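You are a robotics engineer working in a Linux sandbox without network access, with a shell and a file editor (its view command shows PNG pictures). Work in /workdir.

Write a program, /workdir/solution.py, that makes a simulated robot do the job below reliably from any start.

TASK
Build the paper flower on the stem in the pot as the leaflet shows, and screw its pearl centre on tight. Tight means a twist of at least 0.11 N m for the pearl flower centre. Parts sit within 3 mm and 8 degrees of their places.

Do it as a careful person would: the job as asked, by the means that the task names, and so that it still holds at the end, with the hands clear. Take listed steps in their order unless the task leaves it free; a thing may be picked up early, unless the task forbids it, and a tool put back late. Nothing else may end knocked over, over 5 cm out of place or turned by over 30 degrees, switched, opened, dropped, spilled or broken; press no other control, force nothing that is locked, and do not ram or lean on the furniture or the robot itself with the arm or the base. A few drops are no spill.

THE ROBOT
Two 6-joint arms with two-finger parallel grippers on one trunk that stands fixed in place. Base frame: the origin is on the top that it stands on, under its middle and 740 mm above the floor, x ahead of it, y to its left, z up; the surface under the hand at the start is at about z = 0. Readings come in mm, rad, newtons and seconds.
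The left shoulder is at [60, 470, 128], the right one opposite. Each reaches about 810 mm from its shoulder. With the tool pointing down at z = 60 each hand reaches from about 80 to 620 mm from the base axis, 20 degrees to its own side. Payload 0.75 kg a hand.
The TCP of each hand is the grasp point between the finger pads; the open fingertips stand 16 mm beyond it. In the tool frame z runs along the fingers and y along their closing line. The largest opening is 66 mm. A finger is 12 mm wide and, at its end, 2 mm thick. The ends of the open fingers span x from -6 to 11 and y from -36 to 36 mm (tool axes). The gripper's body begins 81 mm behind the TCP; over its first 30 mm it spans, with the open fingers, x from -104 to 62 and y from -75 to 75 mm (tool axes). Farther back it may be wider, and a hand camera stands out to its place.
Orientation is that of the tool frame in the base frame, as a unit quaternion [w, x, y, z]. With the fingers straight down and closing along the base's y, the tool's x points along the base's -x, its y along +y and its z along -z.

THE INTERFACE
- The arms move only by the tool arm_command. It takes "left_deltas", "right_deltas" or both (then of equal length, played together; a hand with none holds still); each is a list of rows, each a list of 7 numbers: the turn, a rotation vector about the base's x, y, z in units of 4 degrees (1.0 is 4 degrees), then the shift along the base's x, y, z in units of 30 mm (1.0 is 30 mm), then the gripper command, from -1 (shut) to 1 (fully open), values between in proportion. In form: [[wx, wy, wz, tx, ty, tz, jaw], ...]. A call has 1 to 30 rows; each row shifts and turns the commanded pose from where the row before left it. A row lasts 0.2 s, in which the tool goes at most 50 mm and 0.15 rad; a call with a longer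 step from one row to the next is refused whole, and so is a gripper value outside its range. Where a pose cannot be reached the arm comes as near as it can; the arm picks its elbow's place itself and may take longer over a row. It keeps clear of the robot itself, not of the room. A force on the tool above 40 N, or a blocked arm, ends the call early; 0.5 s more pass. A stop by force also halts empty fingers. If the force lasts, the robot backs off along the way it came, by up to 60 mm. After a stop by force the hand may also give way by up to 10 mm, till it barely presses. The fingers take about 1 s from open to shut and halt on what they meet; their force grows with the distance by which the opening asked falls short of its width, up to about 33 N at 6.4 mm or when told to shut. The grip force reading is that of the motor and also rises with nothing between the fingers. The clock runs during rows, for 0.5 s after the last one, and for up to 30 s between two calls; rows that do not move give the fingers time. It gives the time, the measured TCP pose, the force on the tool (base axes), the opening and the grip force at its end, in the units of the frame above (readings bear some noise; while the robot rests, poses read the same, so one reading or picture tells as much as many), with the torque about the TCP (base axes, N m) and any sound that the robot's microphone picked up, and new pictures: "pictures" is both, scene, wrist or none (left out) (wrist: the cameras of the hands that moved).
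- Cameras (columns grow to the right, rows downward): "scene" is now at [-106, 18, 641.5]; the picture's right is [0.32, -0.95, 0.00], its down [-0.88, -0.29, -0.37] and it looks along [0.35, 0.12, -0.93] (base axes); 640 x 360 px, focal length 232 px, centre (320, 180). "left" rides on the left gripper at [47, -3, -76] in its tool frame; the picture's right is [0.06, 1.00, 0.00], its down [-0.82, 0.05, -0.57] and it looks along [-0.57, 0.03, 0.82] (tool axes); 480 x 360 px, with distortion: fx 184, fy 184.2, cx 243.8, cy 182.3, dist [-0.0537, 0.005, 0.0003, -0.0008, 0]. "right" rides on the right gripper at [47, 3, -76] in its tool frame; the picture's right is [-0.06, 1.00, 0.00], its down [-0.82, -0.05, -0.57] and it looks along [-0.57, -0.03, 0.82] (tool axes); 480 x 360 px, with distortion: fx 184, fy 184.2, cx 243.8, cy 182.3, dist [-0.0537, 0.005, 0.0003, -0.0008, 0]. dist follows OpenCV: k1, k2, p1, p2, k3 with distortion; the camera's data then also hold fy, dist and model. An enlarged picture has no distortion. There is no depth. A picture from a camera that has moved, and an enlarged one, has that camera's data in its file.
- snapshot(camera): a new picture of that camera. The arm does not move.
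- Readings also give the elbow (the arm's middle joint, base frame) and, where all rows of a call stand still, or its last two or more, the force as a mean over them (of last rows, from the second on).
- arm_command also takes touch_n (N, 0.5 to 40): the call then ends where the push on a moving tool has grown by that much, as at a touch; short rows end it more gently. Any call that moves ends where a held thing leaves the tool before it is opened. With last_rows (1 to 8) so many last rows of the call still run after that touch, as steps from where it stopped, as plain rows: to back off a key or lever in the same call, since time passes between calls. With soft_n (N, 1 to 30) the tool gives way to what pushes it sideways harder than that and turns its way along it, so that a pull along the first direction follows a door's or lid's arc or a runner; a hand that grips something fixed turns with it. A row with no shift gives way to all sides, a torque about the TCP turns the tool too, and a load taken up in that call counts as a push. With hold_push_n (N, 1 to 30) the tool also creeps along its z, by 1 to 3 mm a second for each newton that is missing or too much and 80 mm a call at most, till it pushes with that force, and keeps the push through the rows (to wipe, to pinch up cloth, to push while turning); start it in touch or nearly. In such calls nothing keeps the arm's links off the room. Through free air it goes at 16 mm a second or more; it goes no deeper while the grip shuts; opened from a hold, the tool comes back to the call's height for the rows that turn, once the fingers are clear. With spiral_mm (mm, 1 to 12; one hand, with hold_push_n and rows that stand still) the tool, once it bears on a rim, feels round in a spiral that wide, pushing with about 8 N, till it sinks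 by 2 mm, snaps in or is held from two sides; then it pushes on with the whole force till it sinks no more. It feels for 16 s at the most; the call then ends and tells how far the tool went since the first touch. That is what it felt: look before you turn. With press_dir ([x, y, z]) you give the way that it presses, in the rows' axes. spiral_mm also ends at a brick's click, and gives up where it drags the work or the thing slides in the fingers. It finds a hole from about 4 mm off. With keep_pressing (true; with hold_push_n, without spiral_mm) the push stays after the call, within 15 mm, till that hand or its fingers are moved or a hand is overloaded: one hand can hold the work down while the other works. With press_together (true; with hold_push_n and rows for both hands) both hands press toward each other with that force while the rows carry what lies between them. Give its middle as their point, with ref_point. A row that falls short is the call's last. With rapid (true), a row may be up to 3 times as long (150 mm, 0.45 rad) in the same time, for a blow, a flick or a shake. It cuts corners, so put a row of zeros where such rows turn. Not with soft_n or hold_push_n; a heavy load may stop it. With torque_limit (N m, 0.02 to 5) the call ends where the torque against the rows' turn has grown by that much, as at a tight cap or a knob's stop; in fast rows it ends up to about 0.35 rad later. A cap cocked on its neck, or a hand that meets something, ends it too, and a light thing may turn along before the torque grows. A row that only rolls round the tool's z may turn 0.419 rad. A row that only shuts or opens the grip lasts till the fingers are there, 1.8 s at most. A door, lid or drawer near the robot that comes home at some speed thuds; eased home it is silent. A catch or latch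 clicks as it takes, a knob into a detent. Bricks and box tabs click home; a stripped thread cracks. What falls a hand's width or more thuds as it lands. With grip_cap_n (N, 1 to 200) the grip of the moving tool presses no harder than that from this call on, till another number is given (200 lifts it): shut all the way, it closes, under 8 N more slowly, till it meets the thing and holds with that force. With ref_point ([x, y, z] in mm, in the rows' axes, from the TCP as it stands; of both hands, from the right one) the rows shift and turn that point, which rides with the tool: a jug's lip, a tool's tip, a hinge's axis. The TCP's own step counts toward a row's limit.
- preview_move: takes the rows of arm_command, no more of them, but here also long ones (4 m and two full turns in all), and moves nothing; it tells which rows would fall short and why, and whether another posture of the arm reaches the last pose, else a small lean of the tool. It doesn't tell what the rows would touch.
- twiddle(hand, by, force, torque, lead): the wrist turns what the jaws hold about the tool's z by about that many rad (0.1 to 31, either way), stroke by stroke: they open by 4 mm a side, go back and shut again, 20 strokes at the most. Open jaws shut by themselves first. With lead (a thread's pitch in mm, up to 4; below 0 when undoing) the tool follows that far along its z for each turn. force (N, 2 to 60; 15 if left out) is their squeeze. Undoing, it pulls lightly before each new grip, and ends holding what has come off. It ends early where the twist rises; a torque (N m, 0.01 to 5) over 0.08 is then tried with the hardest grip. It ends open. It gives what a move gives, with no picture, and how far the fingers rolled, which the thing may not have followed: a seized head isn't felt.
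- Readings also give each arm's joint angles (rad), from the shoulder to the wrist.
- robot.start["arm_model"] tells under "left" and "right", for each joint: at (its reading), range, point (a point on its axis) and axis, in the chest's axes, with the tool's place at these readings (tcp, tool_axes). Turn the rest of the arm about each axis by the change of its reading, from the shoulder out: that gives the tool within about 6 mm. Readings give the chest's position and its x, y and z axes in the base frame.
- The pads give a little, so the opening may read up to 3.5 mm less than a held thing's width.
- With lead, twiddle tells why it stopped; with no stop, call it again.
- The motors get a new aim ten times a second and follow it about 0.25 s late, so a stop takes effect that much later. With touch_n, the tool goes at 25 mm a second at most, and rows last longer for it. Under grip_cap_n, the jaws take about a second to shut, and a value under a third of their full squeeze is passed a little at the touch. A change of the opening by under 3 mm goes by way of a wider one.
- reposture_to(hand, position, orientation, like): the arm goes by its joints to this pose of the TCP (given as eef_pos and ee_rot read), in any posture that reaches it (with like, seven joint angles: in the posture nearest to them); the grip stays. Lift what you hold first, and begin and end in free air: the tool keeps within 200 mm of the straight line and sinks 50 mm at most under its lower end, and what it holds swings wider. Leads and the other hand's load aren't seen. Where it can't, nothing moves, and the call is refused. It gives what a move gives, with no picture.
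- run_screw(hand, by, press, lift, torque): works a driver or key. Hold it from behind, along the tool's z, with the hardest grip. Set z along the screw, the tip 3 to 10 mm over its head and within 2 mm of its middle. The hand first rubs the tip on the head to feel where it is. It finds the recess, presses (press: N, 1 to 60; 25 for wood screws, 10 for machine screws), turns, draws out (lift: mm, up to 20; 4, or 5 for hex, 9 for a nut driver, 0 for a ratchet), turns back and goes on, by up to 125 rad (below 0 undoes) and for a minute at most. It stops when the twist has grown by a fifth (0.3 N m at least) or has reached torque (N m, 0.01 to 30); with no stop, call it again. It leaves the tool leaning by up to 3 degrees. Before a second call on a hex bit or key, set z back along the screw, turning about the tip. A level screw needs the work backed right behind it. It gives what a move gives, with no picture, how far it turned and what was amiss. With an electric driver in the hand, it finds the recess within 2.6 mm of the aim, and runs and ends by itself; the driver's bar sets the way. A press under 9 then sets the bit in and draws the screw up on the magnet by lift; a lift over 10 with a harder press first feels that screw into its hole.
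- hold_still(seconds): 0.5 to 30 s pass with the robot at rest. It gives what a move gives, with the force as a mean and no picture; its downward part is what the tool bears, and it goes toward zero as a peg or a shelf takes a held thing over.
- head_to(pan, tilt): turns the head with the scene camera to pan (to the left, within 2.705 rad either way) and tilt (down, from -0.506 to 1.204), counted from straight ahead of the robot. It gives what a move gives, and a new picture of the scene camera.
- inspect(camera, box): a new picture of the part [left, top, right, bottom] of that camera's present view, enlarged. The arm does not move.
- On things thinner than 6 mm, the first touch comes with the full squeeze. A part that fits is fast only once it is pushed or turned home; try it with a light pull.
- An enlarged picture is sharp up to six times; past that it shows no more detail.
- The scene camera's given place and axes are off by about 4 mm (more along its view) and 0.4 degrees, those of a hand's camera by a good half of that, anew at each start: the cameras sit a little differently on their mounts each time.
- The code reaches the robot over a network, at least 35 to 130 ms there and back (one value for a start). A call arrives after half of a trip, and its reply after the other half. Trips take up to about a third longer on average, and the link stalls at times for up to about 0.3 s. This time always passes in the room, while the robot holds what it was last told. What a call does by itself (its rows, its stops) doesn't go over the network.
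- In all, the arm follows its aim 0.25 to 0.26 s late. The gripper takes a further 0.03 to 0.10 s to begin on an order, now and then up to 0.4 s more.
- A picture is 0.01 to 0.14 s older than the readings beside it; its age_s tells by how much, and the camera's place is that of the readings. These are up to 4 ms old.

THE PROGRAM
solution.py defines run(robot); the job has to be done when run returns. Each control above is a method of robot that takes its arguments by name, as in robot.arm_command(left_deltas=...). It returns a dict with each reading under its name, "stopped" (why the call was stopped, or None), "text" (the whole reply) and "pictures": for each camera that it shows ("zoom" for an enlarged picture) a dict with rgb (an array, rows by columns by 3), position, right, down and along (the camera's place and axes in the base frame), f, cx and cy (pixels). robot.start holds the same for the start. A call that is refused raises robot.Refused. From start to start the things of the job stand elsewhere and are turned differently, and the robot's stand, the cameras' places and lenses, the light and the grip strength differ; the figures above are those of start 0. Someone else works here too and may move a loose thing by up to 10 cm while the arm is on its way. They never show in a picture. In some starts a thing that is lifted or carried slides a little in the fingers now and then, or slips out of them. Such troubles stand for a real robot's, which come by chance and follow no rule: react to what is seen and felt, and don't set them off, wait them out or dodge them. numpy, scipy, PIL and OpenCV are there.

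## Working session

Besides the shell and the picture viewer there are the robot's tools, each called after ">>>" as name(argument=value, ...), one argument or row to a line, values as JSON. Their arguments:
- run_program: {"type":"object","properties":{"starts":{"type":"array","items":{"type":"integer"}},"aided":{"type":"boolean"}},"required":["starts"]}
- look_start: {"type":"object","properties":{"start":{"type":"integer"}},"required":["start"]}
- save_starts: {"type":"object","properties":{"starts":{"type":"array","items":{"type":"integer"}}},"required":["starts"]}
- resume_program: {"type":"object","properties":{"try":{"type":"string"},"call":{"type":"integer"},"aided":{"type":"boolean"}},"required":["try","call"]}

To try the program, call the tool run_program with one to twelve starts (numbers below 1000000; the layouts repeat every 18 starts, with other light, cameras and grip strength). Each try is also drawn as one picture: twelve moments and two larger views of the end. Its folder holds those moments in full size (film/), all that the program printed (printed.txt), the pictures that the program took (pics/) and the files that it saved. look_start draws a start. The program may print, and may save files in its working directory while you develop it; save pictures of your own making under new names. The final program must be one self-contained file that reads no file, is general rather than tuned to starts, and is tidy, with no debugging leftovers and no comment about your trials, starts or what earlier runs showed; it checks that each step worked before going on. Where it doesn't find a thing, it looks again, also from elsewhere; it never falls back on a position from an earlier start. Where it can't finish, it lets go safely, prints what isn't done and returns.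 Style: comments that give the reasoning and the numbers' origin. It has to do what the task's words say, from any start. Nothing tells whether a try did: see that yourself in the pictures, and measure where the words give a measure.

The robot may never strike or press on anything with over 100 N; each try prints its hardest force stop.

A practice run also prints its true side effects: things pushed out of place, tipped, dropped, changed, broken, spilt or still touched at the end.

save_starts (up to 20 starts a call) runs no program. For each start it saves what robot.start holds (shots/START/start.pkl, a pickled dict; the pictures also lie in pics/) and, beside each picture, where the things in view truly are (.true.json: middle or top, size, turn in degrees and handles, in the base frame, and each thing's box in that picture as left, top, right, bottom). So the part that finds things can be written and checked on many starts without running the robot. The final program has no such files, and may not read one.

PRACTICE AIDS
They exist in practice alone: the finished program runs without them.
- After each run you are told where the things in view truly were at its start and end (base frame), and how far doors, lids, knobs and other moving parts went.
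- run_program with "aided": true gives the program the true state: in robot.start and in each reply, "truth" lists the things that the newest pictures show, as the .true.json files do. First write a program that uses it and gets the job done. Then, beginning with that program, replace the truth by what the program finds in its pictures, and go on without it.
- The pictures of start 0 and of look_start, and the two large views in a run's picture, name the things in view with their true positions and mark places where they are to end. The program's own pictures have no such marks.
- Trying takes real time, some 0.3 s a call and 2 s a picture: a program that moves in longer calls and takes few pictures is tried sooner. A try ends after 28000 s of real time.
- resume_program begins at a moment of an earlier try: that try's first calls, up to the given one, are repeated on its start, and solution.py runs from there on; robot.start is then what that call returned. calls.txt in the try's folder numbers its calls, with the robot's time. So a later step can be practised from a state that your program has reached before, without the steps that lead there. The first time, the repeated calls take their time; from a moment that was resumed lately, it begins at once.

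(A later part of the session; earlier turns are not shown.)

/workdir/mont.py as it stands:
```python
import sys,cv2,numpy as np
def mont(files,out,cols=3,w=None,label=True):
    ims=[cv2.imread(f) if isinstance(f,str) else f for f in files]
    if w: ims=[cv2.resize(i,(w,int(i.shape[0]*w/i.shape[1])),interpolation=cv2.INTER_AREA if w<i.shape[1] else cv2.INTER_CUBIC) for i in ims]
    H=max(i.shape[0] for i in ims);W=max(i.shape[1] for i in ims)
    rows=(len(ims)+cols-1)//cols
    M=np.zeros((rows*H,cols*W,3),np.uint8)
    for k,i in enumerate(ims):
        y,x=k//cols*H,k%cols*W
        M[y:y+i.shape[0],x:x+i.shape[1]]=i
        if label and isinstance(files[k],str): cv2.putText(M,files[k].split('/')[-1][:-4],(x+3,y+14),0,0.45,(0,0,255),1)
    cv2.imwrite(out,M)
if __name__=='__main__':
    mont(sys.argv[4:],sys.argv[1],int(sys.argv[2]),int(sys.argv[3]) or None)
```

>>> run_program(
  starts=[61,62,63,64,65,66,67,68,69,70],
)

```text
start 61: the program ran to its end; ended at 1044 s after 788 calls; force stops 0; side effects: none; picture: runs/058_start61/film.png
truly, at the start (base frame, mm): weighted flower pot middle [210.0, 20.0, 99.0], turned 74.0 degrees; green paper leaf pair middle [145.0, -142.0, 12.0], turned 2.0 degrees; green stem sleeve middle [408.0, 85.0, 10.0], turned 174.0 degrees; teal paper calyx middle [409.0, -249.0, 12.0], turned 78.0 degrees; large purple petal ring middle [376.0, 330.0, 21.0], turned 87.0 degrees; pink petal ring middle [135.0, 296.0, 12.0], turned 6.0 degrees; small white petal ring middle [415.0, 10.0, 7.0], turned 179.0 degrees; yellow stamen ring middle [326.0, -13.0, 6.0], turned -87.0 degrees; pearl flower centre middle [100.0, -259.0, 12.0], turned -160.0 degrees; leaf board middle [345.0, -226.0, 3.0],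 turned -90.0 degrees; petal board middle [313.0, 268.0, 3.0], turned -93.0 degrees; flower leaflet middle [619.0, 5.0, 133.0], turned -93.0 degrees; orange t-shirt middle [297.0, 537.0, 40.0], its own corners (two of the hem, then the upper outer ends) [[378.0, 556.0, 11.0], [298.0, 570.0, 6.0], [224.0, 604.0, 6.0], [329.0, 459.0, 11.0]], the middle of its top edge [217.0, 499.0, 16.0], 19% lying open
truly, at the end (base frame, mm): weighted flower pot middle [211.0, 19.0, 99.0], turned 73.0 degrees; green paper leaf pair middle [212.0, 18.0, 82.0], turned -96.0 degrees; green stem sleeve middle [211.0, 20.0, 104.0], turned -86.0 degrees; teal paper calyx middle [207.0, 16.0, 133.0], turned -145.0 degrees; large purple petal ring middle [211.0, 20.0, 154.0], turned -10.0 degrees; pink petal ring middle [210.0, 20.0, 162.0], turned -157.0 degrees; small white petal ring middle [212.0, 17.0, 170.0], turned -63.0 degrees; yellow stamen ring middle [211.0, 19.0, 181.0], turned 57.0 degrees; pearl flower centre middle [211.0, 19.0, 199.0], turned 158.0 degrees; orange t-shirt middle [297.0, 537.0, 40.0], its own corners (two of the hem, then the upper outer ends) [[378.0, 556.0, 11.0], [298.0, 570.0, 6.0], [224.0, 604.0, 6.0], [329.0, 459.0, 11.0]], the middle of its top edge [217.0, 499.0, 16.0], 19% lying open; t-shirt tray middle [383.0, 543.0, 23.0], turned -90.0 degrees; blue t-shirt middle [467.0, 549.0, 34.0], its own corners (two of the hem, then the upper outer ends) [[514.0, 572.0, 6.0], [501.0, 512.0, 5.0], [480.0, 470.0, 5.0], [436.0, 579.0, 5.0]], the middle of its top edge [480.0, 493.0, 33.0], 19% lying open; petal board middle [313.0, 268.0, 3.0], turned -93.0 degrees; leaf board middle [345.0, -226.0, 3.0], turned -90.0 degrees
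Setback: no clear way for the left arm.
Done: all eight parts are on the stem, and the pearl is tight.

start 62: the program ran to its end; ended at 1055 s after 854 calls; force stops 0; side effects: none; picture: runs/058_start62/film.png
truly, at the start (base frame, mm): weighted flower pot middle [371.0, -6.0, 99.0], turned 41.0 degrees; green paper leaf pair middle [447.0, -328.0, 18.0], turned -156.0 degrees; green stem sleeve middle [148.0, 44.0, 23.0], turned 166.0 degrees; teal paper calyx middle [290.0, -414.0, 9.0], turned -13.0 degrees; large purple petal ring middle [380.0, 274.0, 21.0], turned 14.0 degrees; pink petal ring middle [52.0, 125.0, 12.0], turned -89.0 degrees; small white petal ring middle [194.0, -51.0, 7.0], turned -87.0 degrees; yellow stamen ring middle [250.0, 316.0, 12.0], turned -147.0 degrees; pearl flower centre middle [63.0, -244.0, 12.0], turned -178.0 degrees; leaf board middle [318.0, -266.0, 3.0], turned -88.0 degrees; petal board middle [350.0, 253.0, 3.0], turned -89.0 degrees; flower leaflet middle [627.0, -6.0, 133.0], turned -88.0 degrees
truly, at the end (base frame, mm): weighted flower pot middle [370.0, -7.0, 99.0], turned 39.0 degrees; green paper leaf pair middle [370.0, -8.0, 82.0], turned 165.0 degrees; green stem sleeve middle [370.0, -7.0, 104.0], turned 55.0 degrees; teal paper calyx middle [369.0, -3.0, 133.0], turned 116.0 degrees; large purple petal ring middle [370.0, -8.0, 154.0], turned 133.0 degrees; pink petal ring middle [370.0, -7.0, 162.0], turned -136.0 degrees; small white petal ring middle [370.0, -9.0, 170.0], turned -89.0 degrees; yellow stamen ring middle [370.0, -6.0, 181.0], turned 101.0 degrees; pearl flower centre middle [370.0, -7.0, 199.0], turned 47.0 degrees; orange t-shirt middle [297.0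, 537.0, 40.0], its own corners (two of the hem, then the upper outer ends) [[378.0, 557.0, 11.0], [298.0, 570.0, 6.0], [224.0, 604.0, 6.0], [329.0, 459.0, 11.0]], the middle of its top edge [217.0, 499.0, 16.0], 19% lying open; t-shirt tray middle [383.0, 543.0, 23.0], turned -90.0 degrees; blue t-shirt middle [467.0, 549.0, 34.0], its own corners (two of the hem, then the upper outer ends) [[514.0, 572.0, 6.0], [501.0, 512.0, 5.0], [479.0, 470.0, 5.0], [436.0, 579.0, 5.0]], the middle of its top edge [480.0, 493.0, 33.0], 19% lying open; leaf board middle [318.0, -266.0, 3.0], turned -88.0 degrees; petal board middle [350.0, 253.0, 3.0], turned -89.0 degrees
Done: all eight parts are on the stem, and the pearl is tight.

start 63: the program ran to its end; ended at 1101 s after 848 calls; force stops 0; side effects: none; picture: runs/058_start63/film.png
truly, at the start (base frame, mm): weighted flower pot middle [390.0, 7.0, 99.0], turned -117.0 degrees; green paper leaf pair middle [428.0, -235.0, 18.0], turned 98.0 degrees; green stem sleeve middle [129.0, 203.0, 23.0], turned -1.0 degrees; teal paper calyx middle [303.0, -372.0, 11.0], turned 129.0 degrees; large purple petal ring middle [403.0, 330.0, 21.0], turned 90.0 degrees; pink petal ring middle [154.0, 18.0, 12.0], turned 121.0 degrees; small white petal ring middle [108.0, -168.0, 7.0], turned 76.0 degrees; yellow stamen ring middle [477.0, 186.0, 12.0], turned -156.0 degrees; pearl flower centre middle [189.0, -294.0, 16.0], turned -165.0 degrees; petal board middle [343.0, 265.0, 3.0], turned -90.0 degrees; leaf board middle [343.0, -235.0, 3.0], turned -90.0 degrees; flower leaflet middle [624.0, 0.0, 133.0], turned -89.0 degrees; orange t-shirt middle [297.0, 537.0, 40.0], its own corners (two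 of the hem, then the upper outer ends) [[378.0, 557.0, 11.0], [298.0, 570.0, 6.0], [224.0, 604.0, 6.0], [329.0, 459.0, 11.0]], the middle of its top edge [217.0, 499.0, 16.0], 19% lying open; t-shirt tray middle [383.0, 543.0, 23.0], turned -90.0 degrees
truly, at the end (base frame, mm): weighted flower pot middle [384.0, 7.0, 99.0], turned -126.0 degrees; green paper leaf pair middle [385.0, 7.0, 82.0], turned -114.0 degrees; green stem sleeve middle [384.0, 7.0, 104.0], turned 169.0 degrees; teal paper calyx middle [384.0, 2.0, 133.0], turned -91.0 degrees; large purple petal ring middle [384.0, 7.0, 154.0], turned -83.0 degrees; pink petal ring middle [384.0, 7.0, 162.0], turned -115.0 degrees; small white petal ring middle [382.0, 7.0, 170.0], turned -150.0 degrees; yellow stamen ring middle [385.0, 7.0, 181.0], turned 134.0 degrees; pearl flower centre middle [384.0, 7.0, 199.0], turned 50.0 degrees; orange t-shirt middle [297.0, 537.0, 40.0], its own corners (two of the hem, then the upper outer ends) [[378.0, 557.0, 11.0], [298.0, 570.0, 6.0], [224.0, 604.0, 6.0], [329.0, 459.0, 11.0]], the middle of its top edge [217.0, 499.0, 16.0], 19% lying open; t-shirt tray middle [383.0, 543.0, 23.0], turned -90.0 degrees; blue t-shirt middle [467.0, 549.0, 34.0], its own corners (two of the hem, then the upper outer ends) [[514.0, 572.0, 6.0], [501.0, 512.0, 5.0], [479.0, 470.0, 5.0], [436.0, 579.0, 5.0]], the middle of its top edge [480.0, 493.0, 33.0], 19% lying open; petal board middle [343.0, 265.0, 3.0], turned -90.0 degrees; leaf board middle [343.0, -234.0, 3.0], turned -90.0 degrees
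Setback: the pink ring is not where it was.
Done: all eight parts are on the stem, and the pearl is tight.

start 64: the program ran to its end; ended at 1003 s after 809 calls; force stops 0; side effects: none; picture: runs/058_start64/film.png
truly, at the start (base frame, mm): weighted flower pot middle [284.0, -74.0, 99.0], turned -90.0 degrees; green paper leaf pair middle [470.0, -262.0, 18.0], turned -92.0 degrees; green stem sleeve middle [255.0, 116.0, 29.0], turned -98.0 degrees; teal paper calyx middle [108.0, -185.0, 6.0], turned 53.0 degrees; large purple petal ring middle [422.0, 120.0, 21.0], turned -102.0 degrees; pink petal ring middle [245.0, 258.0, 18.0], turned -39.0 degrees; small white petal ring middle [277.0, -242.0, 13.0], turned 65.0 degrees; yellow stamen ring middle [108.0, -73.0, 6.0], turned -116.0 degrees; pearl flower centre middle [408.0, -107.0, 12.0], turned -122.0 degrees; petal board middle [343.0, 165.0, 3.0], turned -90.0 degrees; leaf board middle [330.0, -352.0, 3.0], turned -92.0 degrees; flower leaflet middle [626.0, -112.0, 133.0], turned -88.0 degrees; orange t-shirt middle [297.0, 437.0, 40.0], its own corners (two of the hem, then the upper outer ends) [[378.0, 456.0, 11.0], [298.0, 470.0, 6.0], [224.0, 504.0, 6.0], [329.0, 359.0, 11.0]], the middle of its top edge [217.0, 399.0, 16.0], 19% lying open; t-shirt tray middle [383.0, 443.0, 23.0], turned -90.0 degrees; blue t-shirt middle [467.0, 449.0, 34.0], its own corners (two of the hem, then the upper outer ends) [[514.0, 472.0, 6.0], [501.0, 412.0, 5.0], [480.0, 370.0, 5.0], [436.0, 479.0, 5.0]], the middle of its top edge [480.0, 393.0, 33.0], 19% lying open
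truly, at the end (base frame, mm): weighted flower pot middle [284.0, -71.0, 99.0], turned -93.0 degrees; green paper leaf pair middle [283.0, -71.0, 82.0], turned 153.0 degrees; green stem sleeve middle [283.0, -71.0, 104.0], turned -13.0 degrees; teal paper calyx middle [280.0, -70.0, 133.0], turned 176.0 degrees; large purple petal ring middle [284.0, -70.0, 154.0], turned -56.0 degrees; pink petal ring middle [284.0, -70.0, 162.0], turned 154.0 degrees; small white petal ring middle [286.0, -69.0, 170.0], turned 45.0 degrees; yellow stamen ring middle [284.0, -70.0, 181.0], turned 158.0 degrees; pearl flower centre middle [284.0, -71.0, 199.0], turned -161.0 degrees; orange t-shirt middle [297.0, 437.0, 40.0], its own corners (two of the hem, then the upper outer ends) [[378.0, 456.0, 11.0], [298.0, 470.0, 6.0], [224.0, 504.0, 6.0], [329.0, 359.0, 11.0]], the middle of its top edge [217.0, 399.0, 16.0], 19% lying open; t-shirt tray middle [383.0, 443.0, 23.0], turned -90.0 degrees; leaf board middle [330.0, -351.0, 3.0], turned -92.0 degrees; blue t-shirt middle [467.0, 449.0, 34.0], its own corners (two of the hem, then the upper outer ends) [[514.0, 472.0, 6.0], [501.0, 412.0, 5.0], [480.0, 370.0, 5.0], [436.0, 479.0, 5.0]], the middle of its top edge [480.0, 393.0, 33.0], 19% lying open; petal board middle [343.0, 165.0, 3.0], turned -90.0 degrees
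Done: all eight parts are on the stem, and the pearl is tight.

start 65: the program ran to its end; ended at 973 s after 758 calls; force stops 0; side effects: none; picture: runs/058_start65/film.png
truly, at the start (base frame, mm): weighted flower pot middle [249.0, -2.0, 99.0], turned 177.0 degrees; green paper leaf pair middle [166.0, -134.0, 17.0], turned -17.0 degrees; green stem sleeve middle [334.0, 295.0, 29.0], turned -116.0 degrees; teal paper calyx middle [34.0, -316.0, 6.0], turned -76.0 degrees; large purple petal ring middle [456.0, 331.0, 21.0], turned 126.0 degrees; pink petal ring middle [195.0, 338.0, 18.0], turned -98.0 degrees; small white petal ring middle [432.0, -1.0, 7.0], turned -55.0 degrees; yellow stamen ring middle [308.0, 371.0, 12.0], turned -165.0 degrees; pearl flower centre middle [91.0, -4.0, 12.0], turned 126.0 degrees; flower leaflet middle [613.0, -18.0, 133.0], turned -90.0 degrees; leaf board middle [291.0, -271.0, 3.0], turned -104.0 degrees; petal board middle [314.0, 274.0, 3.0], turned -91.0 degrees; orange t-shirt middle [297.0, 537.0, 40.0], its own corners (two of the hem, then the upper outer ends) [[378.0, 556.0, 11.0], [298.0, 570.0, 6.0], [224.0, 604.0, 6.0], [329.0, 459.0, 11.0]], the middle of its top edge [217.0, 499.0, 16.0], 19% lying open; t-shirt tray middle [383.0, 543.0, 23.0], turned -90.0 degrees; blue t-shirt middle [467.0, 549.0, 34.0], its own corners (two of the hem, then the upper outer ends) [[514.0, 572.0, 6.0], [501.0, 512.0, 5.0], [480.0, 470.0, 5.0], [436.0, 579.0, 5.0]], the middle of its top edge [480.0, 493.0, 33.0], 19% lying open
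truly, at the end (base frame, mm): weighted flower pot middle [248.0, 0.0, 99.0], turned 174.0 degrees; green paper leaf pair middle [249.0, 0.0, 82.0], turned -52.0 degrees; large purple petal ring middle [248.0, 0.0, 154.0], turned -82.0 degrees; pink petal ring middle [249.0, 0.0, 162.0], turned 8.0 degrees; small white petal ring middle [247.0, -2.0, 170.0], turned -125.0 degrees; yellow stamen ring middle [249.0, 0.0, 181.0], turned -125.0 degrees; pearl flower centre middle [248.0, 0.0, 199.0], turned 30.0 degrees; orange t-shirt middle [297.0, 537.0, 40.0], its own corners (two of the hem, then the upper outer ends) [[378.0, 556.0, 11.0], [298.0, 570.0, 6.0], [224.0, 604.0, 6.0], [329.0, 459.0, 11.0]], the middle of its top edge [217.0, 499.0, 16.0], 19% lying open; t-shirt tray middle [383.0, 543.0, 23.0], turned -90.0 degrees; blue t-shirt middle [467.0, 549.0, 34.0], its own corners (two of the hem, then the upper outer ends) [[514.0, 572.0, 6.0], [501.0, 512.0, 5.0], [480.0, 470.0, 5.0], [436.0, 579.0, 5.0]], the middle of its top edge [480.0, 493.0, 33.0], 19% lying open; leaf board middle [291.0, -271.0, 3.0], turned -104.0 degrees; petal board middle [314.0, 273.0, 3.0], turned -91.0 degrees
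Setback: the stamen ring is not where it was.
Done: all eight parts are on the stem, and the pearl is tight.

start 66: the program ran to its end; ended at 941 s after 729 calls; force stops 0; side effects: none; picture: runs/058_start66/film.png
truly, at the start (base frame, mm): weighted flower pot middle [266.0, 9.0, 99.0], turned -91.0 degrees; green paper leaf pair middle [416.0, -126.0, 18.0], turned 27.0 degrees; green stem sleeve middle [274.0, 352.0, 29.0], turned -162.0 degrees; teal paper calyx middle [391.0, -366.0, 12.0], turned 32.0 degrees; large purple petal ring middle [366.0, 170.0, 21.0], turned -92.0 degrees; pink petal ring middle [111.0, 240.0, 12.0], turned 166.0 degrees; small white petal ring middle [105.0, -133.0, 7.0], turned 119.0 degrees; yellow stamen ring middle [90.0, 130.0, 6.0], turned -158.0 degrees; pearl flower centre middle [125.0, -364.0, 12.0], turned 15.0 degrees; leaf board middle [350.0, -244.0, 3.0], turned -87.0 degrees; petal board middle [352.0, 260.0, 3.0], turned -92.0 degrees; flower leaflet middle [625.0, -2.0, 133.0], turned -91.0 degrees; orange t-shirt middle [297.0, 537.0, 40.0], its own corners (two of the hem, then the upper outer ends) [[378.0, 556.0, 11.0], [298.0, 570.0, 6.0], [224.0, 604.0, 6.0], [329.0, 459.0, 11.0]], the middle of its top edge [217.0, 499.0, 16.0], 19% lying open
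truly, at the end (base frame, mm): weighted flower pot middle [268.0, 8.0, 99.0], turned -95.0 degrees; green paper leaf pair middle [268.0, 9.0, 82.0], turned 9.0 degrees; teal paper calyx middle [264.0, 5.0, 133.0], turned -149.0 degrees; large purple petal ring middle [267.0, 8.0, 154.0], turned 39.0 degrees; pink petal ring middle [268.0, 8.0, 162.0], turned 68.0 degrees; small white petal ring middle [266.0, 6.0, 170.0], turned -136.0 degrees; yellow stamen ring middle [268.0, 8.0, 181.0], turned -47.0 degrees; pearl flower centre middle [268.0, 8.0, 199.0], turned -116.0 degrees; orange t-shirt middle [297.0, 537.0, 40.0], its own corners (two of the hem, then the upper outer ends) [[378.0, 556.0, 11.0], [298.0, 570.0, 6.0], [224.0, 604.0, 6.0], [329.0, 459.0, 11.0]], the middle of its top edge [217.0, 499.0, 16.0], 19% lying open; t-shirt tray middle [383.0, 543.0, 23.0], turned -90.0 degrees; blue t-shirt middle [467.0, 549.0, 34.0], its own corners (two of the hem, then the upper outer ends) [[514.0, 572.0, 6.0], [501.0, 512.0, 5.0], [480.0, 470.0, 5.0], [436.0, 579.0, 5.0]], the middle of its top edge [480.0, 493.0, 33.0], 19% lying open; petal board middle [352.0, 260.0, 3.0], turned -92.0 degrees; leaf board middle [350.0, -244.0, 3.0], turned -87.0 degrees
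Done: all eight parts are on the stem, and the pearl is tight.

start 67: the program ran to its end; ended at 954 s after 754 calls; force stops 0; side effects: none; picture: runs/058_start67/film.png
truly, at the start (base frame, mm): weighted flower pot middle [240.0, 1.0, 99.0], turned 150.0 degrees; green paper leaf pair middle [420.0, -270.0, 18.0], turned 81.0 degrees; green stem sleeve middle [163.0, 143.0, 10.0], turned -90.0 degrees; teal paper calyx middle [99.0, -205.0, 6.0], turned 174.0 degrees; large purple petal ring middle [367.0, 355.0, 21.0], turned -85.0 degrees; pink petal ring middle [208.0, 284.0, 18.0], turned -111.0 degrees; small white petal ring middle [315.0, -253.0, 13.0], turned -68.0 degrees; yellow stamen ring middle [407.0, 13.0, 6.0], turned 91.0 degrees; pearl flower centre middle [196.0, -366.0, 17.0], turned 93.0 degrees; petal board middle [343.0, 265.0, 3.0], turned -90.0 degrees; flower leaflet middle [621.0, 3.0, 133.0], turned -93.0 degrees; leaf board middle [343.0, -235.0, 3.0], turned -90.0 degrees
truly, at the end (base frame, mm): weighted flower pot middle [239.0, 2.0, 99.0], turned 147.0 degrees; green paper leaf pair middle [239.0, 2.0, 82.0], turned -15.0 degrees; large purple petal ring middle [239.0, 2.0, 154.0], turned -166.0 degrees; pink petal ring middle [239.0, 3.0, 162.0], turned -16.0 degrees; small white petal ring middle [237.0, 2.0, 170.0], turned -160.0 degrees; yellow stamen ring middle [239.0, 3.0, 181.0], turned 54.0 degrees; pearl flower centre middle [239.0, 2.0, 199.0], turned -23.0 degrees; orange t-shirt middle [297.0, 537.0, 40.0], its own corners (two of the hem, then the upper outer ends) [[378.0, 557.0, 11.0], [298.0, 570.0, 6.0], [224.0, 604.0, 6.0], [329.0, 459.0, 11.0]], the middle of its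 top edge [217.0, 499.0, 16.0], 19% lying open; t-shirt tray middle [383.0, 543.0, 23.0], turned -90.0 degrees; blue t-shirt middle [467.0, 549.0, 34.0], its own corners (two of the hem, then the upper outer ends) [[514.0, 572.0, 6.0], [501.0, 512.0, 5.0], [479.0, 470.0, 5.0], [436.0, 579.0, 5.0]], the middle of its top edge [480.0, 493.0, 33.0], 19% lying open; petal board middle [343.0, 265.0, 3.0], turned -90.0 degrees; leaf board middle [343.0, -235.0, 3.0], turned -90.0 degrees
Done: all eight parts are on the stem, and the pearl is tight.

start 68: the program ran to its end; ended at 919 s after 779 calls; force stops 0; side effects: none; picture: runs/058_start68/film.png
truly, at the start (base frame, mm): weighted flower pot middle [215.0, -82.0, 99.0], turned -76.0 degrees; green paper leaf pair middle [280.0, -347.0, 18.0], turned 79.0 degrees; green stem sleeve middle [275.0, 79.0, 29.0], turned -22.0 degrees; teal paper calyx middle [55.0, -236.0, 6.0], turned 78.0 degrees; large purple petal ring middle [442.0, 227.0, 21.0], turned 29.0 degrees; pink petal ring middle [199.0, 220.0, 17.0], turned -40.0 degrees; small white petal ring middle [436.0, -78.0, 7.0], turned 153.0 degrees; yellow stamen ring middle [437.0, 82.0, 12.0], turned 27.0 degrees; pearl flower centre middle [406.0, -225.0, 18.0], turned -63.0 degrees; petal board middle [343.0, 165.0, 3.0], turned -90.0 degrees; leaf board middle [346.0, -344.0, 3.0], turned -97.0 degrees; flower leaflet middle [621.0, -116.0, 133.0], turned -90.0 degrees; orange t-shirt middle [297.0, 437.0, 40.0], its own corners (two of the hem, then the upper outer ends) [[378.0, 456.0, 11.0], [298.0, 470.0, 6.0], [224.0, 504.0, 6.0], [329.0, 359.0, 11.0]], the middle of its top edge [217.0, 399.0, 16.0], 19% lying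 open; t-shirt tray middle [383.0, 443.0, 23.0], turned -90.0 degrees; blue t-shirt middle [467.0, 449.0, 34.0], its own corners (two of the hem, then the upper outer ends) [[514.0, 472.0, 6.0], [501.0, 412.0, 5.0], [480.0, 370.0, 5.0], [436.0, 479.0, 5.0]], the middle of its top edge [480.0, 393.0, 33.0], 19% lying open
truly, at the end (base frame, mm): weighted flower pot middle [212.0, -77.0, 99.0], turned -84.0 degrees; green paper leaf pair middle [212.0, -77.0, 82.0], turned -167.0 degrees; green stem sleeve middle [212.0, -76.0, 104.0], turned -74.0 degrees; large purple petal ring middle [212.0, -77.0, 154.0], turned 101.0 degrees; pink petal ring middle [212.0, -77.0, 162.0], turned 71.0 degrees; small white petal ring middle [210.0, -75.0, 170.0], turned 155.0 degrees; yellow stamen ring middle [212.0, -77.0, 181.0], turned -46.0 degrees; pearl flower centre middle [212.0, -77.0, 199.0], turned -139.0 degrees; orange t-shirt middle [297.0, 437.0, 40.0], its own corners (two of the hem, then the upper outer ends) [[378.0, 456.0, 11.0], [298.0, 470.0, 6.0], [224.0, 504.0, 6.0], [329.0, 359.0, 11.0]], the middle of its top edge [217.0, 399.0, 16.0], 19% lying open; t-shirt tray middle [383.0, 443.0, 23.0], turned -90.0 degrees; leaf board middle [346.0, -344.0, 3.0], turned -97.0 degrees; blue t-shirt middle [467.0, 449.0, 34.0], its own corners (two of the hem, then the upper outer ends) [[514.0, 472.0, 6.0], [501.0, 412.0, 5.0], [480.0, 370.0, 5.0], [436.0, 479.0, 5.0]], the middle of its top edge [480.0, 393.0, 33.0], 19% lying open; petal board middle [343.0, 165.0, 3.0], turned -90.0 degrees
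Done: all eight parts are on the stem, and the pearl is tight.

start 69: the program ran to its end; ended at 1052 s after 886 calls; force stops 0; side effects: none; picture: runs/058_start69/film.png
truly, at the start (base frame, mm): weighted flower pot middle [372.0, -96.0, 99.0], turned 143.0 degrees; green paper leaf pair middle [440.0, -377.0, 18.0], turned -91.0 degrees; green stem sleeve middle [492.0, -34.0, 23.0], turned -134.0 degrees; teal paper calyx middle [237.0, -422.0, 12.0], turned -144.0 degrees; large purple petal ring middle [447.0, 206.0, 21.0], turned 28.0 degrees; pink petal ring middle [200.0, 84.0, 18.0], turned -117.0 degrees; small white petal ring middle [193.0, -260.0, 12.0], turned -112.0 degrees; yellow stamen ring middle [203.0, 209.0, 12.0], turned -70.0 degrees; pearl flower centre middle [131.0, -63.0, 12.0], turned -42.0 degrees; petal board middle [335.0, 161.0, 3.0], turned -93.0 degrees; leaf board middle [343.0, -335.0, 3.0], turned -90.0 degrees; flower leaflet middle [625.0, -178.0, 133.0], turned -88.0 degrees; orange t-shirt middle [297.0, 437.0, 40.0], its own corners (two of the hem, then the upper outer ends) [[378.0, 457.0, 11.0], [298.0, 470.0, 6.0], [224.0, 504.0, 6.0], [329.0, 359.0, 11.0]], the middle of its top edge [217.0, 399.0, 16.0], 19% lying open
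truly, at the end (base frame, mm): weighted flower pot middle [373.0, -94.0, 99.0], turned 141.0 degrees; green paper leaf pair middle [372.0, -95.0, 82.0], turned 166.0 degrees; green stem sleeve middle [372.0, -94.0, 104.0], turned -87.0 degrees; teal paper calyx middle [376.0, -97.0, 133.0], turned -27.0 degrees; large purple petal ring middle [371.0, -93.0, 154.0], turned 19.0 degrees; pink petal ring middle [372.0, -93.0, 162.0], turned 108.0 degrees; small white petal ring middle [370.0, -94.0, 170.0], turned -156.0 degrees; yellow stamen ring middle [372.0, -94.0, 181.0], turned -150.0 degrees; pearl flower centre middle [373.0, -94.0, 199.0], turned -154.0 degrees; orange t-shirt middle [297.0, 437.0, 40.0], its own corners (two of the hem, then the upper outer ends) [[378.0, 457.0, 11.0], [298.0, 470.0, 6.0], [224.0, 504.0, 6.0], [329.0, 359.0, 11.0]], the middle of its top edge [217.0, 399.0, 16.0], 19% lying open; t-shirt tray middle [383.0, 443.0, 23.0], turned -90.0 degrees; leaf board middle [343.0, -335.0, 3.0], turned -90.0 degrees; blue t-shirt middle [467.0, 449.0, 34.0], its own corners (two of the hem, then the upper outer ends) [[514.0, 472.0, 6.0], [501.0, 412.0, 5.0], [479.0, 370.0, 5.0], [436.0, 479.0, 5.0]], the middle of its top edge [480.0, 393.0, 33.0], 19% lying open; petal board middle [336.0, 161.0, 3.0], turned -93.0 degrees
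Setback: the right arm cannot reach that far.
Done: all eight parts are on the stem, and the pearl is tight.

start 70: the program ran to its end; ended at 1013 s after 822 calls; force stops 0; side effects: none; picture: runs/058_start70/film.png
truly, at the start (base frame, mm): weighted flower pot middle [288.0, 5.0, 99.0], turned -90.0 degrees; green paper leaf pair middle [430.0, -79.0, 12.0], turned -127.0 degrees; green stem sleeve middle [265.0, 102.0, 23.0], turned -156.0 degrees; teal paper calyx middle [324.0, -263.0, 12.0], turned 86.0 degrees; large purple petal ring middle [410.0, 345.0, 21.0], turned 90.0 degrees; pink petal ring middle [126.0, 166.0, 12.0], turned 6.0 degrees; small white petal ring middle [135.0, 8.0, 7.0], turned -55.0 degrees; yellow stamen ring middle [406.0, 58.0, 6.0], turned -132.0 degrees; pearl flower centre middle [247.0, -193.0, 18.0], turned 114.0 degrees; petal board middle [350.0, 280.0, 3.0], turned -90.0 degrees; leaf board middle [341.0, -243.0, 3.0], turned -100.0 degrees; flower leaflet middle [633.0, -32.0, 133.0], turned -89.0 degrees; orange t-shirt middle [297.0, 537.0, 40.0], its own corners (two of the hem, then the upper outer ends) [[378.0, 556.0, 11.0], [298.0, 570.0, 6.0], [224.0, 604.0, 6.0], [329.0, 459.0, 11.0]], the middle of its top edge [217.0, 499.0, 16.0], 19% lying open; t-shirt tray middle [383.0, 543.0, 23.0], turned -90.0 degrees; blue t-shirt middle [467.0, 549.0, 34.0], its own corners (two of the hem, then the upper outer ends) [[514.0, 572.0, 6.0], [501.0, 512.0, 5.0], [480.0, 470.0, 5.0], [436.0, 579.0, 5.0]], the middle of its top edge [480.0, 493.0, 33.0], 19% lying open
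truly, at the end (base frame, mm): weighted flower pot middle [292.0, 0.0, 99.0], turned -99.0 degrees; green paper leaf pair middle [292.0, -1.0, 82.0], turned 103.0 degrees; green stem sleeve middle [292.0, 0.0, 104.0], turned -82.0 degrees; teal paper calyx middle [291.0, -4.0, 133.0], turned -91.0 degrees; large purple petal ring middle [293.0, 0.0, 154.0], turned -107.0 degrees; pink petal ring middle [291.0, 0.0, 162.0], turned 161.0 degrees; small white petal ring middle [289.0, -2.0, 170.0], turned -150.0 degrees; yellow stamen ring middle [292.0, 0.0, 181.0], turned -135.0 degrees; pearl flower centre middle [292.0, 0.0, 199.0], turned -4.0 degrees; orange t-shirt middle [297.0, 537.0, 40.0], its own corners (two of the hem, then the upper outer ends) [[378.0, 556.0, 11.0], [298.0, 570.0, 6.0], [224.0, 604.0, 6.0], [329.0, 459.0, 11.0]], the middle of its top edge [217.0, 499.0, 16.0], 19% lying open; t-shirt tray middle [383.0, 543.0, 23.0], turned -90.0 degrees; blue t-shirt middle [467.0, 549.0, 34.0], its own corners (two of the hem, then the upper outer ends) [[514.0, 572.0, 6.0], [501.0, 512.0, 5.0], [480.0, 470.0, 5.0], [436.0, 579.0, 5.0]], the middle of its top edge [480.0, 493.0, 33.0], 19% lying open; petal board middle [351.0, 280.0, 3.0], turned -90.0 degrees; leaf board middle [341.0, -243.0, 3.0], turned -100.0 degrees
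Done: all eight parts are on the stem, and the pearl is tight.
```

```bash
cd /workdir && ls runs/058_start61 runs/058_start61/film && ls runs/058_start61/pics | tail -8 && tail -40 runs/058_start61/calls.txt | cut -c1-260 && cat src/70_screw.py
```

```text
runs/058_start61:
calls.txt
film
film.png
pics
printed.txt
solution.py

runs/058_start61/film:
00_0s.png
01_35s.png
02_77s.png
03_118s.png
04_172s.png
05_250s.png
06_347s.png
07_479s.png
08_656s.png
09_772s.png
10_909s.png
11_1044s.png
840_zoom.json
840_zoom.png
841_zoom.json
841_zoom.png
842_zoom.json
842_zoom.png
843_zoom.json
843_zoom.png
749 1004.7 s arm_command
750 1009.3 s arm_command
751 1010.3 s arm_command
752 1010.4 s inspect
753 1011.6 s arm_command
754 1012.8 s arm_command
755 1013.8 s arm_command
756 1013.9 s inspect
757 1015.1 s arm_command
758 1015.2 s inspect
759 1016.4 s arm_command
760 1016.5 s inspect
761 1017.8 s arm_command
762 1023.2 s arm_command
763 1024.2 s arm_command
764 1024.3 s inspect
765 1025.5 s arm_command
766 1026.5 s arm_command
767 1027.7 s arm_command
768 1028.7 s arm_command
769 1028.8 s inspect
770 1030.0 s arm_command
771 1030.1 s inspect
772 1031.4 s arm_command
773 1031.5 s inspect
774 1032.8 s arm_command
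775 1032.8 s inspect
776 1034.2 s arm_command
777 1034.2 s inspect
778 1035.4 s arm_command
779 1036.6 s arm_command
780 1038.4 s arm_command
781 1043.2 s arm_command
782 1043.3 s inspect
783 1043.5 s inspect
784 1043.7 s inspect
785 1043.9 s inspect
786 1044.1 s inspect
787 1044.3 s inspect
788 1044.5 s inspect


# ------------------------------------------------------------------------------------------------
# Screwing the pearl on
# ------------------------------------------------------------------------------------------------

# Once the pearl is seated, the twist grows by 0.011 N m a degree. Two things tell that it is past TIGHT: the torque of
# the last joint, or that the pot turns along. Left alone the pot does so from 0.14 N m on; pressed down with 7 N,
# from 0.25. From about 0.3 N m on the pads ride over the pearl's corners, so turning any harder gains nothing.
TIGHT = 0.11
PITCH = 1.25  # the thread is M8

# A way to turn: the step between two checks; how far before the middle of the hand's range a stroke may begin, and
# how long it may be; the press (N); and the twist (N m) and the turn of the pot at either of which it ends.
# In the middle of the range, shoulder and elbow stand still, so their friction does not spoil the press.
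Way = namedtuple("Way", "step back longest press twist follow")
RUN_DOWN = Way(10 * DEG, 180 * DEG, 360 * DEG, 3.0, 0.02, 2.5 * DEG)
TIGHTEN = Way(4 * DEG, 20 * DEG, 28 * DEG, 7.0, TIGHT + 0.02, 3.5 * DEG)

Wrench = namedtuple("Wrench", "grip yaw swing")  # its strokes run from yaw + swing to yaw - swing


def arc(arm, tool, centre, angles):
    """Postures in which the tool is turned clockwise by these angles about the plumb line through centre."""
    return arm.joints_for(shift(*centre) @ turn(2, -angles) @ shift(*-centre) @ tool)


def room_to_turn(arm, tool, centre, sense=1, bend=0.3):
    """How far the tool can be so turned, with the elbow bent by that much at least."""
    angles = np.arange(120) * 3 * DEG
    q = arc(arm, tool, centre, sense * angles)
    free = ((arm.clearance(q, 2 * (PEARL.radius + EASE), NO_LOAD, (*FLOWER, *HANDS)) > 10)
            & (arm.reserve(q) > 0.04) & (q[:, 2] - arm.chain.crank > bend))
    free[1:] &= abs(np.diff(q, axis=0)).max(1) < 1
    return angles[max(free.argmin() - 1, 0)]


class Screwing(Threading):
    """One hand turns the pearl by its flats, like a wrench, and presses the pot down as it does so."""

    def __init__(self, robot):
        super().__init__(robot)
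        # Torques (N m) of the last joint while the pearl ran free; at first, the usual ones with a wide scatter.
        self.frictions = {hand: [-0.02, 0.04, 0.1] * 2 for hand in HANDS}

    def choose_wrench(self, centre):
        """Long strokes count, and a hand that leans little. A nearly straight elbow steers badly."""
        choices = []
        for arm, lean in itertools.product(self.arms, PEARL_LEANS):
            hold, (x, y, _) = hold_of(PEARL, lean, 0), centre - arm.chain.shoulder
            tool = shift(*centre) @ turn(2, np.arctan2(y, x)) @ inverse(hold)
            back, ahead = (room_to_turn(arm, tool, centre, sense, 0.55) for sense in (-1, 1))
            merit = back + ahead - 2 * abs(lean) + min(merits(arm, shift(z=32) @ tool, PEARL, FLOWER), 0)
            wrench = Wrench(Grip(arm, hold), np.arctan2(y, x) + (back - ahead) / 2, (back + ahead) / 2)
            choices.append((merit if back + ahead > 60 * DEG else NO_WAY, wrench))
        return best_of(choices, "no hand can turn the pearl")[0]

    def turn_back(self, wrench, pose, way):
        """Swing the open hand back round the pearl, by a whole number of its twelve flats. Gives the pearl's pose."""
        (arm, hold), centre = wrench.grip, pose[:3, 3]
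        angle = (min(wrench.swing, way.back) - wrap(yaw_of(pose) - wrench.yaw)) // (30 * DEG) * 30 * DEG
        pose = pose @ turn(2, angle)
        arm.free_move(arc(arm, pose @ inverse(hold), centre, np.linspace(angle, 0, int(abs(angle) / 0.12) + 3)[1:]))
        arm.rest()
        sighting = sight_pearl(self.eyes.zoom_on(arm.hand, centre + UP * 12, 24), pose, 9)
        if sighting.quality < SURE:
            raise Setback("the pearl is not where it was")
        pose[:3, 3] = upright(PEARL, sighting.pose)[:3, 3]
        self.survey.note_pot(pose[:3, 3] - self.offsets[arm.hand])
        return pose

    def least_twist(self, arm, torques):
        """The least that the twist on the pearl can have been at these torques of the last joint:
        their mean beyond its friction, less three standard errors. No single reading counts for more than 0.3 N m."""
        free = self.frictions[arm.hand]
        return np.minimum(torques - np.median(free), 0.3).mean() - 3 * np.std(free) / np.sqrt(len(torques))

    def stroke_path(self, arm, angle, way):
        """Waypoints, two to a step, that bear down on the held pearl and turn it clockwise by that angle."""
        point, tool = arm.hold[:3, 3], arm.tool
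        angles = np.linspace(0, angle, 2 * int(angle / way.step + 0.9) + 1)
        if norm(point[:2]) < 2 and tilt_of(tool) > 176 * DEG:  # the last joint alone does it
            path = arm.q + np.outer(angles, np.eye(6)[5]) * arm.chain.sense
        else:
            path = arc(arm, tool, apply(tool, point), angles)
        return path - np.array([arm.rates(point, q)[:, 2] for q in path]) * way.press / STIFFNESS

    @staticmethod
    def drive(arm, path):
        if arm.follow(path):
            raise Setback("the hand was stopped while it turned the pearl")
        arm.check_grip()

    def drive_to_stop(self, arm, path, way):
        """Go step by step, feeling the twist and watching the pot. Tells at which step the pearl resisted, or 0."""
        self.drive(arm, path[:1])
        gravel, pot_turns, torques = self.survey.sight_gravel(), [0.0], []
        for step in path[1:].reshape(-1, 2, 6):
            self.drive(arm, step)
            torques.append(arm.roll_torque)
            pot_turns.append(self.survey.pot_turn(gravel, pot_turns[-1]))
            counts = range(1 if way is RUN_DOWN else 2, min(len(torques), 5) + 1)
            if (pot_turns[-1] - min(pot_turns[-5:]) > way.follow
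                    or any(self.least_twist(arm, torques[-count:]) > way.twist for count in counts)):
                return len(torques)
        if way is RUN_DOWN:
            self.frictions[arm.hand] += torques
        return 0

    def screw_on(self):
        """Run the pearl down its six turns of thread, then tighten it with a fresh grip."""
        centre = self.survey.pot + UP * (seat_of(PEARL) + 7)
        wrench, way, last_way = self.choose_wrench(centre), RUN_DOWN, None
        arm = wrench.grip.arm
        guess = shift(*centre + self.offsets[arm.hand]) @ turn(2, wrench.yaw)
        pose = upright(PEARL, self.reach(PEARL, guess, wrench.grip))
        for _ in range(60):
            pose = self.turn_back(wrench, pose, way)
            self.grasp(PEARL, pose, wrench.grip)
            angle = min(wrench.swing + wrap(yaw_of(pose) - wrench.yaw), way.longest)
            path, stop = self.stroke_path(arm, angle, way), 0
            gap = pose[2, 3] - self.stem_for(arm)[2] - seat_of(PEARL)
            if way is RUN_DOWN and gap - PITCH * angle / (2 * np.pi) > 1.5:  # the camera errs by a millimetre at most
                self.drive(arm, path)
            else:
                stop = self.drive_to_stop(arm, path, way)
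            pose = pose @ turn(2, yaw_of(arm.tool @ arm.hold) - yaw_of(pose))
            if way is TIGHTEN:
                arm.rest()  # or the open fingers would sink onto the stamens
            arm.release()
            # Leaning pads may ride over the corners before either sign is sure. Then the pearl resists again at once.
            if (stop and way is TIGHTEN) or (stop == 1 and last_way is TIGHTEN):
                return
            way, last_way = TIGHTEN if stop else RUN_DOWN, way
        raise Setback("the pearl does not get tight")
```

View /workdir/runs/058_start65/film.png

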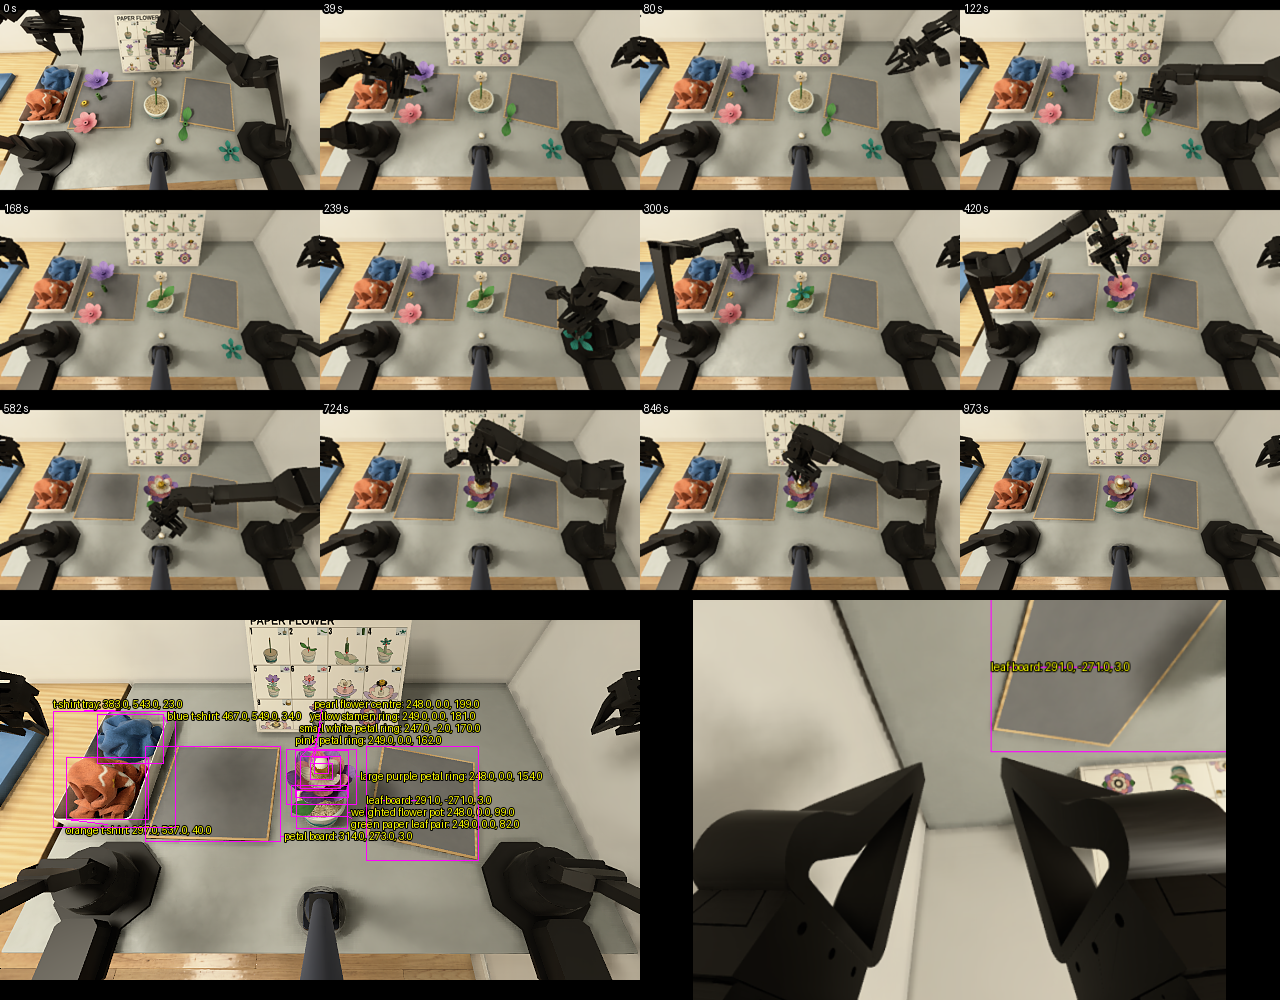

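```bash
cd /workdir && ./py mont.py m_end.png 4 400 $(for d in runs/058_start*; do ls $d/film/11_*; done) && ./py mont.py m_zoom.png 5 320 $(for d in runs/058_start*; do ls -v $d/pics/*_zoom.png | tail -3 | head -1; done); grep -c . runs/058_start*/printed.txt
```

```text
runs/058_start61/printed.txt:2
runs/058_start62/printed.txt:1
runs/058_start63/printed.txt:2
runs/058_start64/printed.txt:1
runs/058_start65/printed.txt:2
runs/058_start66/printed.txt:1
runs/058_start67/printed.txt:1
runs/058_start68/printed.txt:1
runs/058_start69/printed.txt:2
runs/058_start70/printed.txt:1
```

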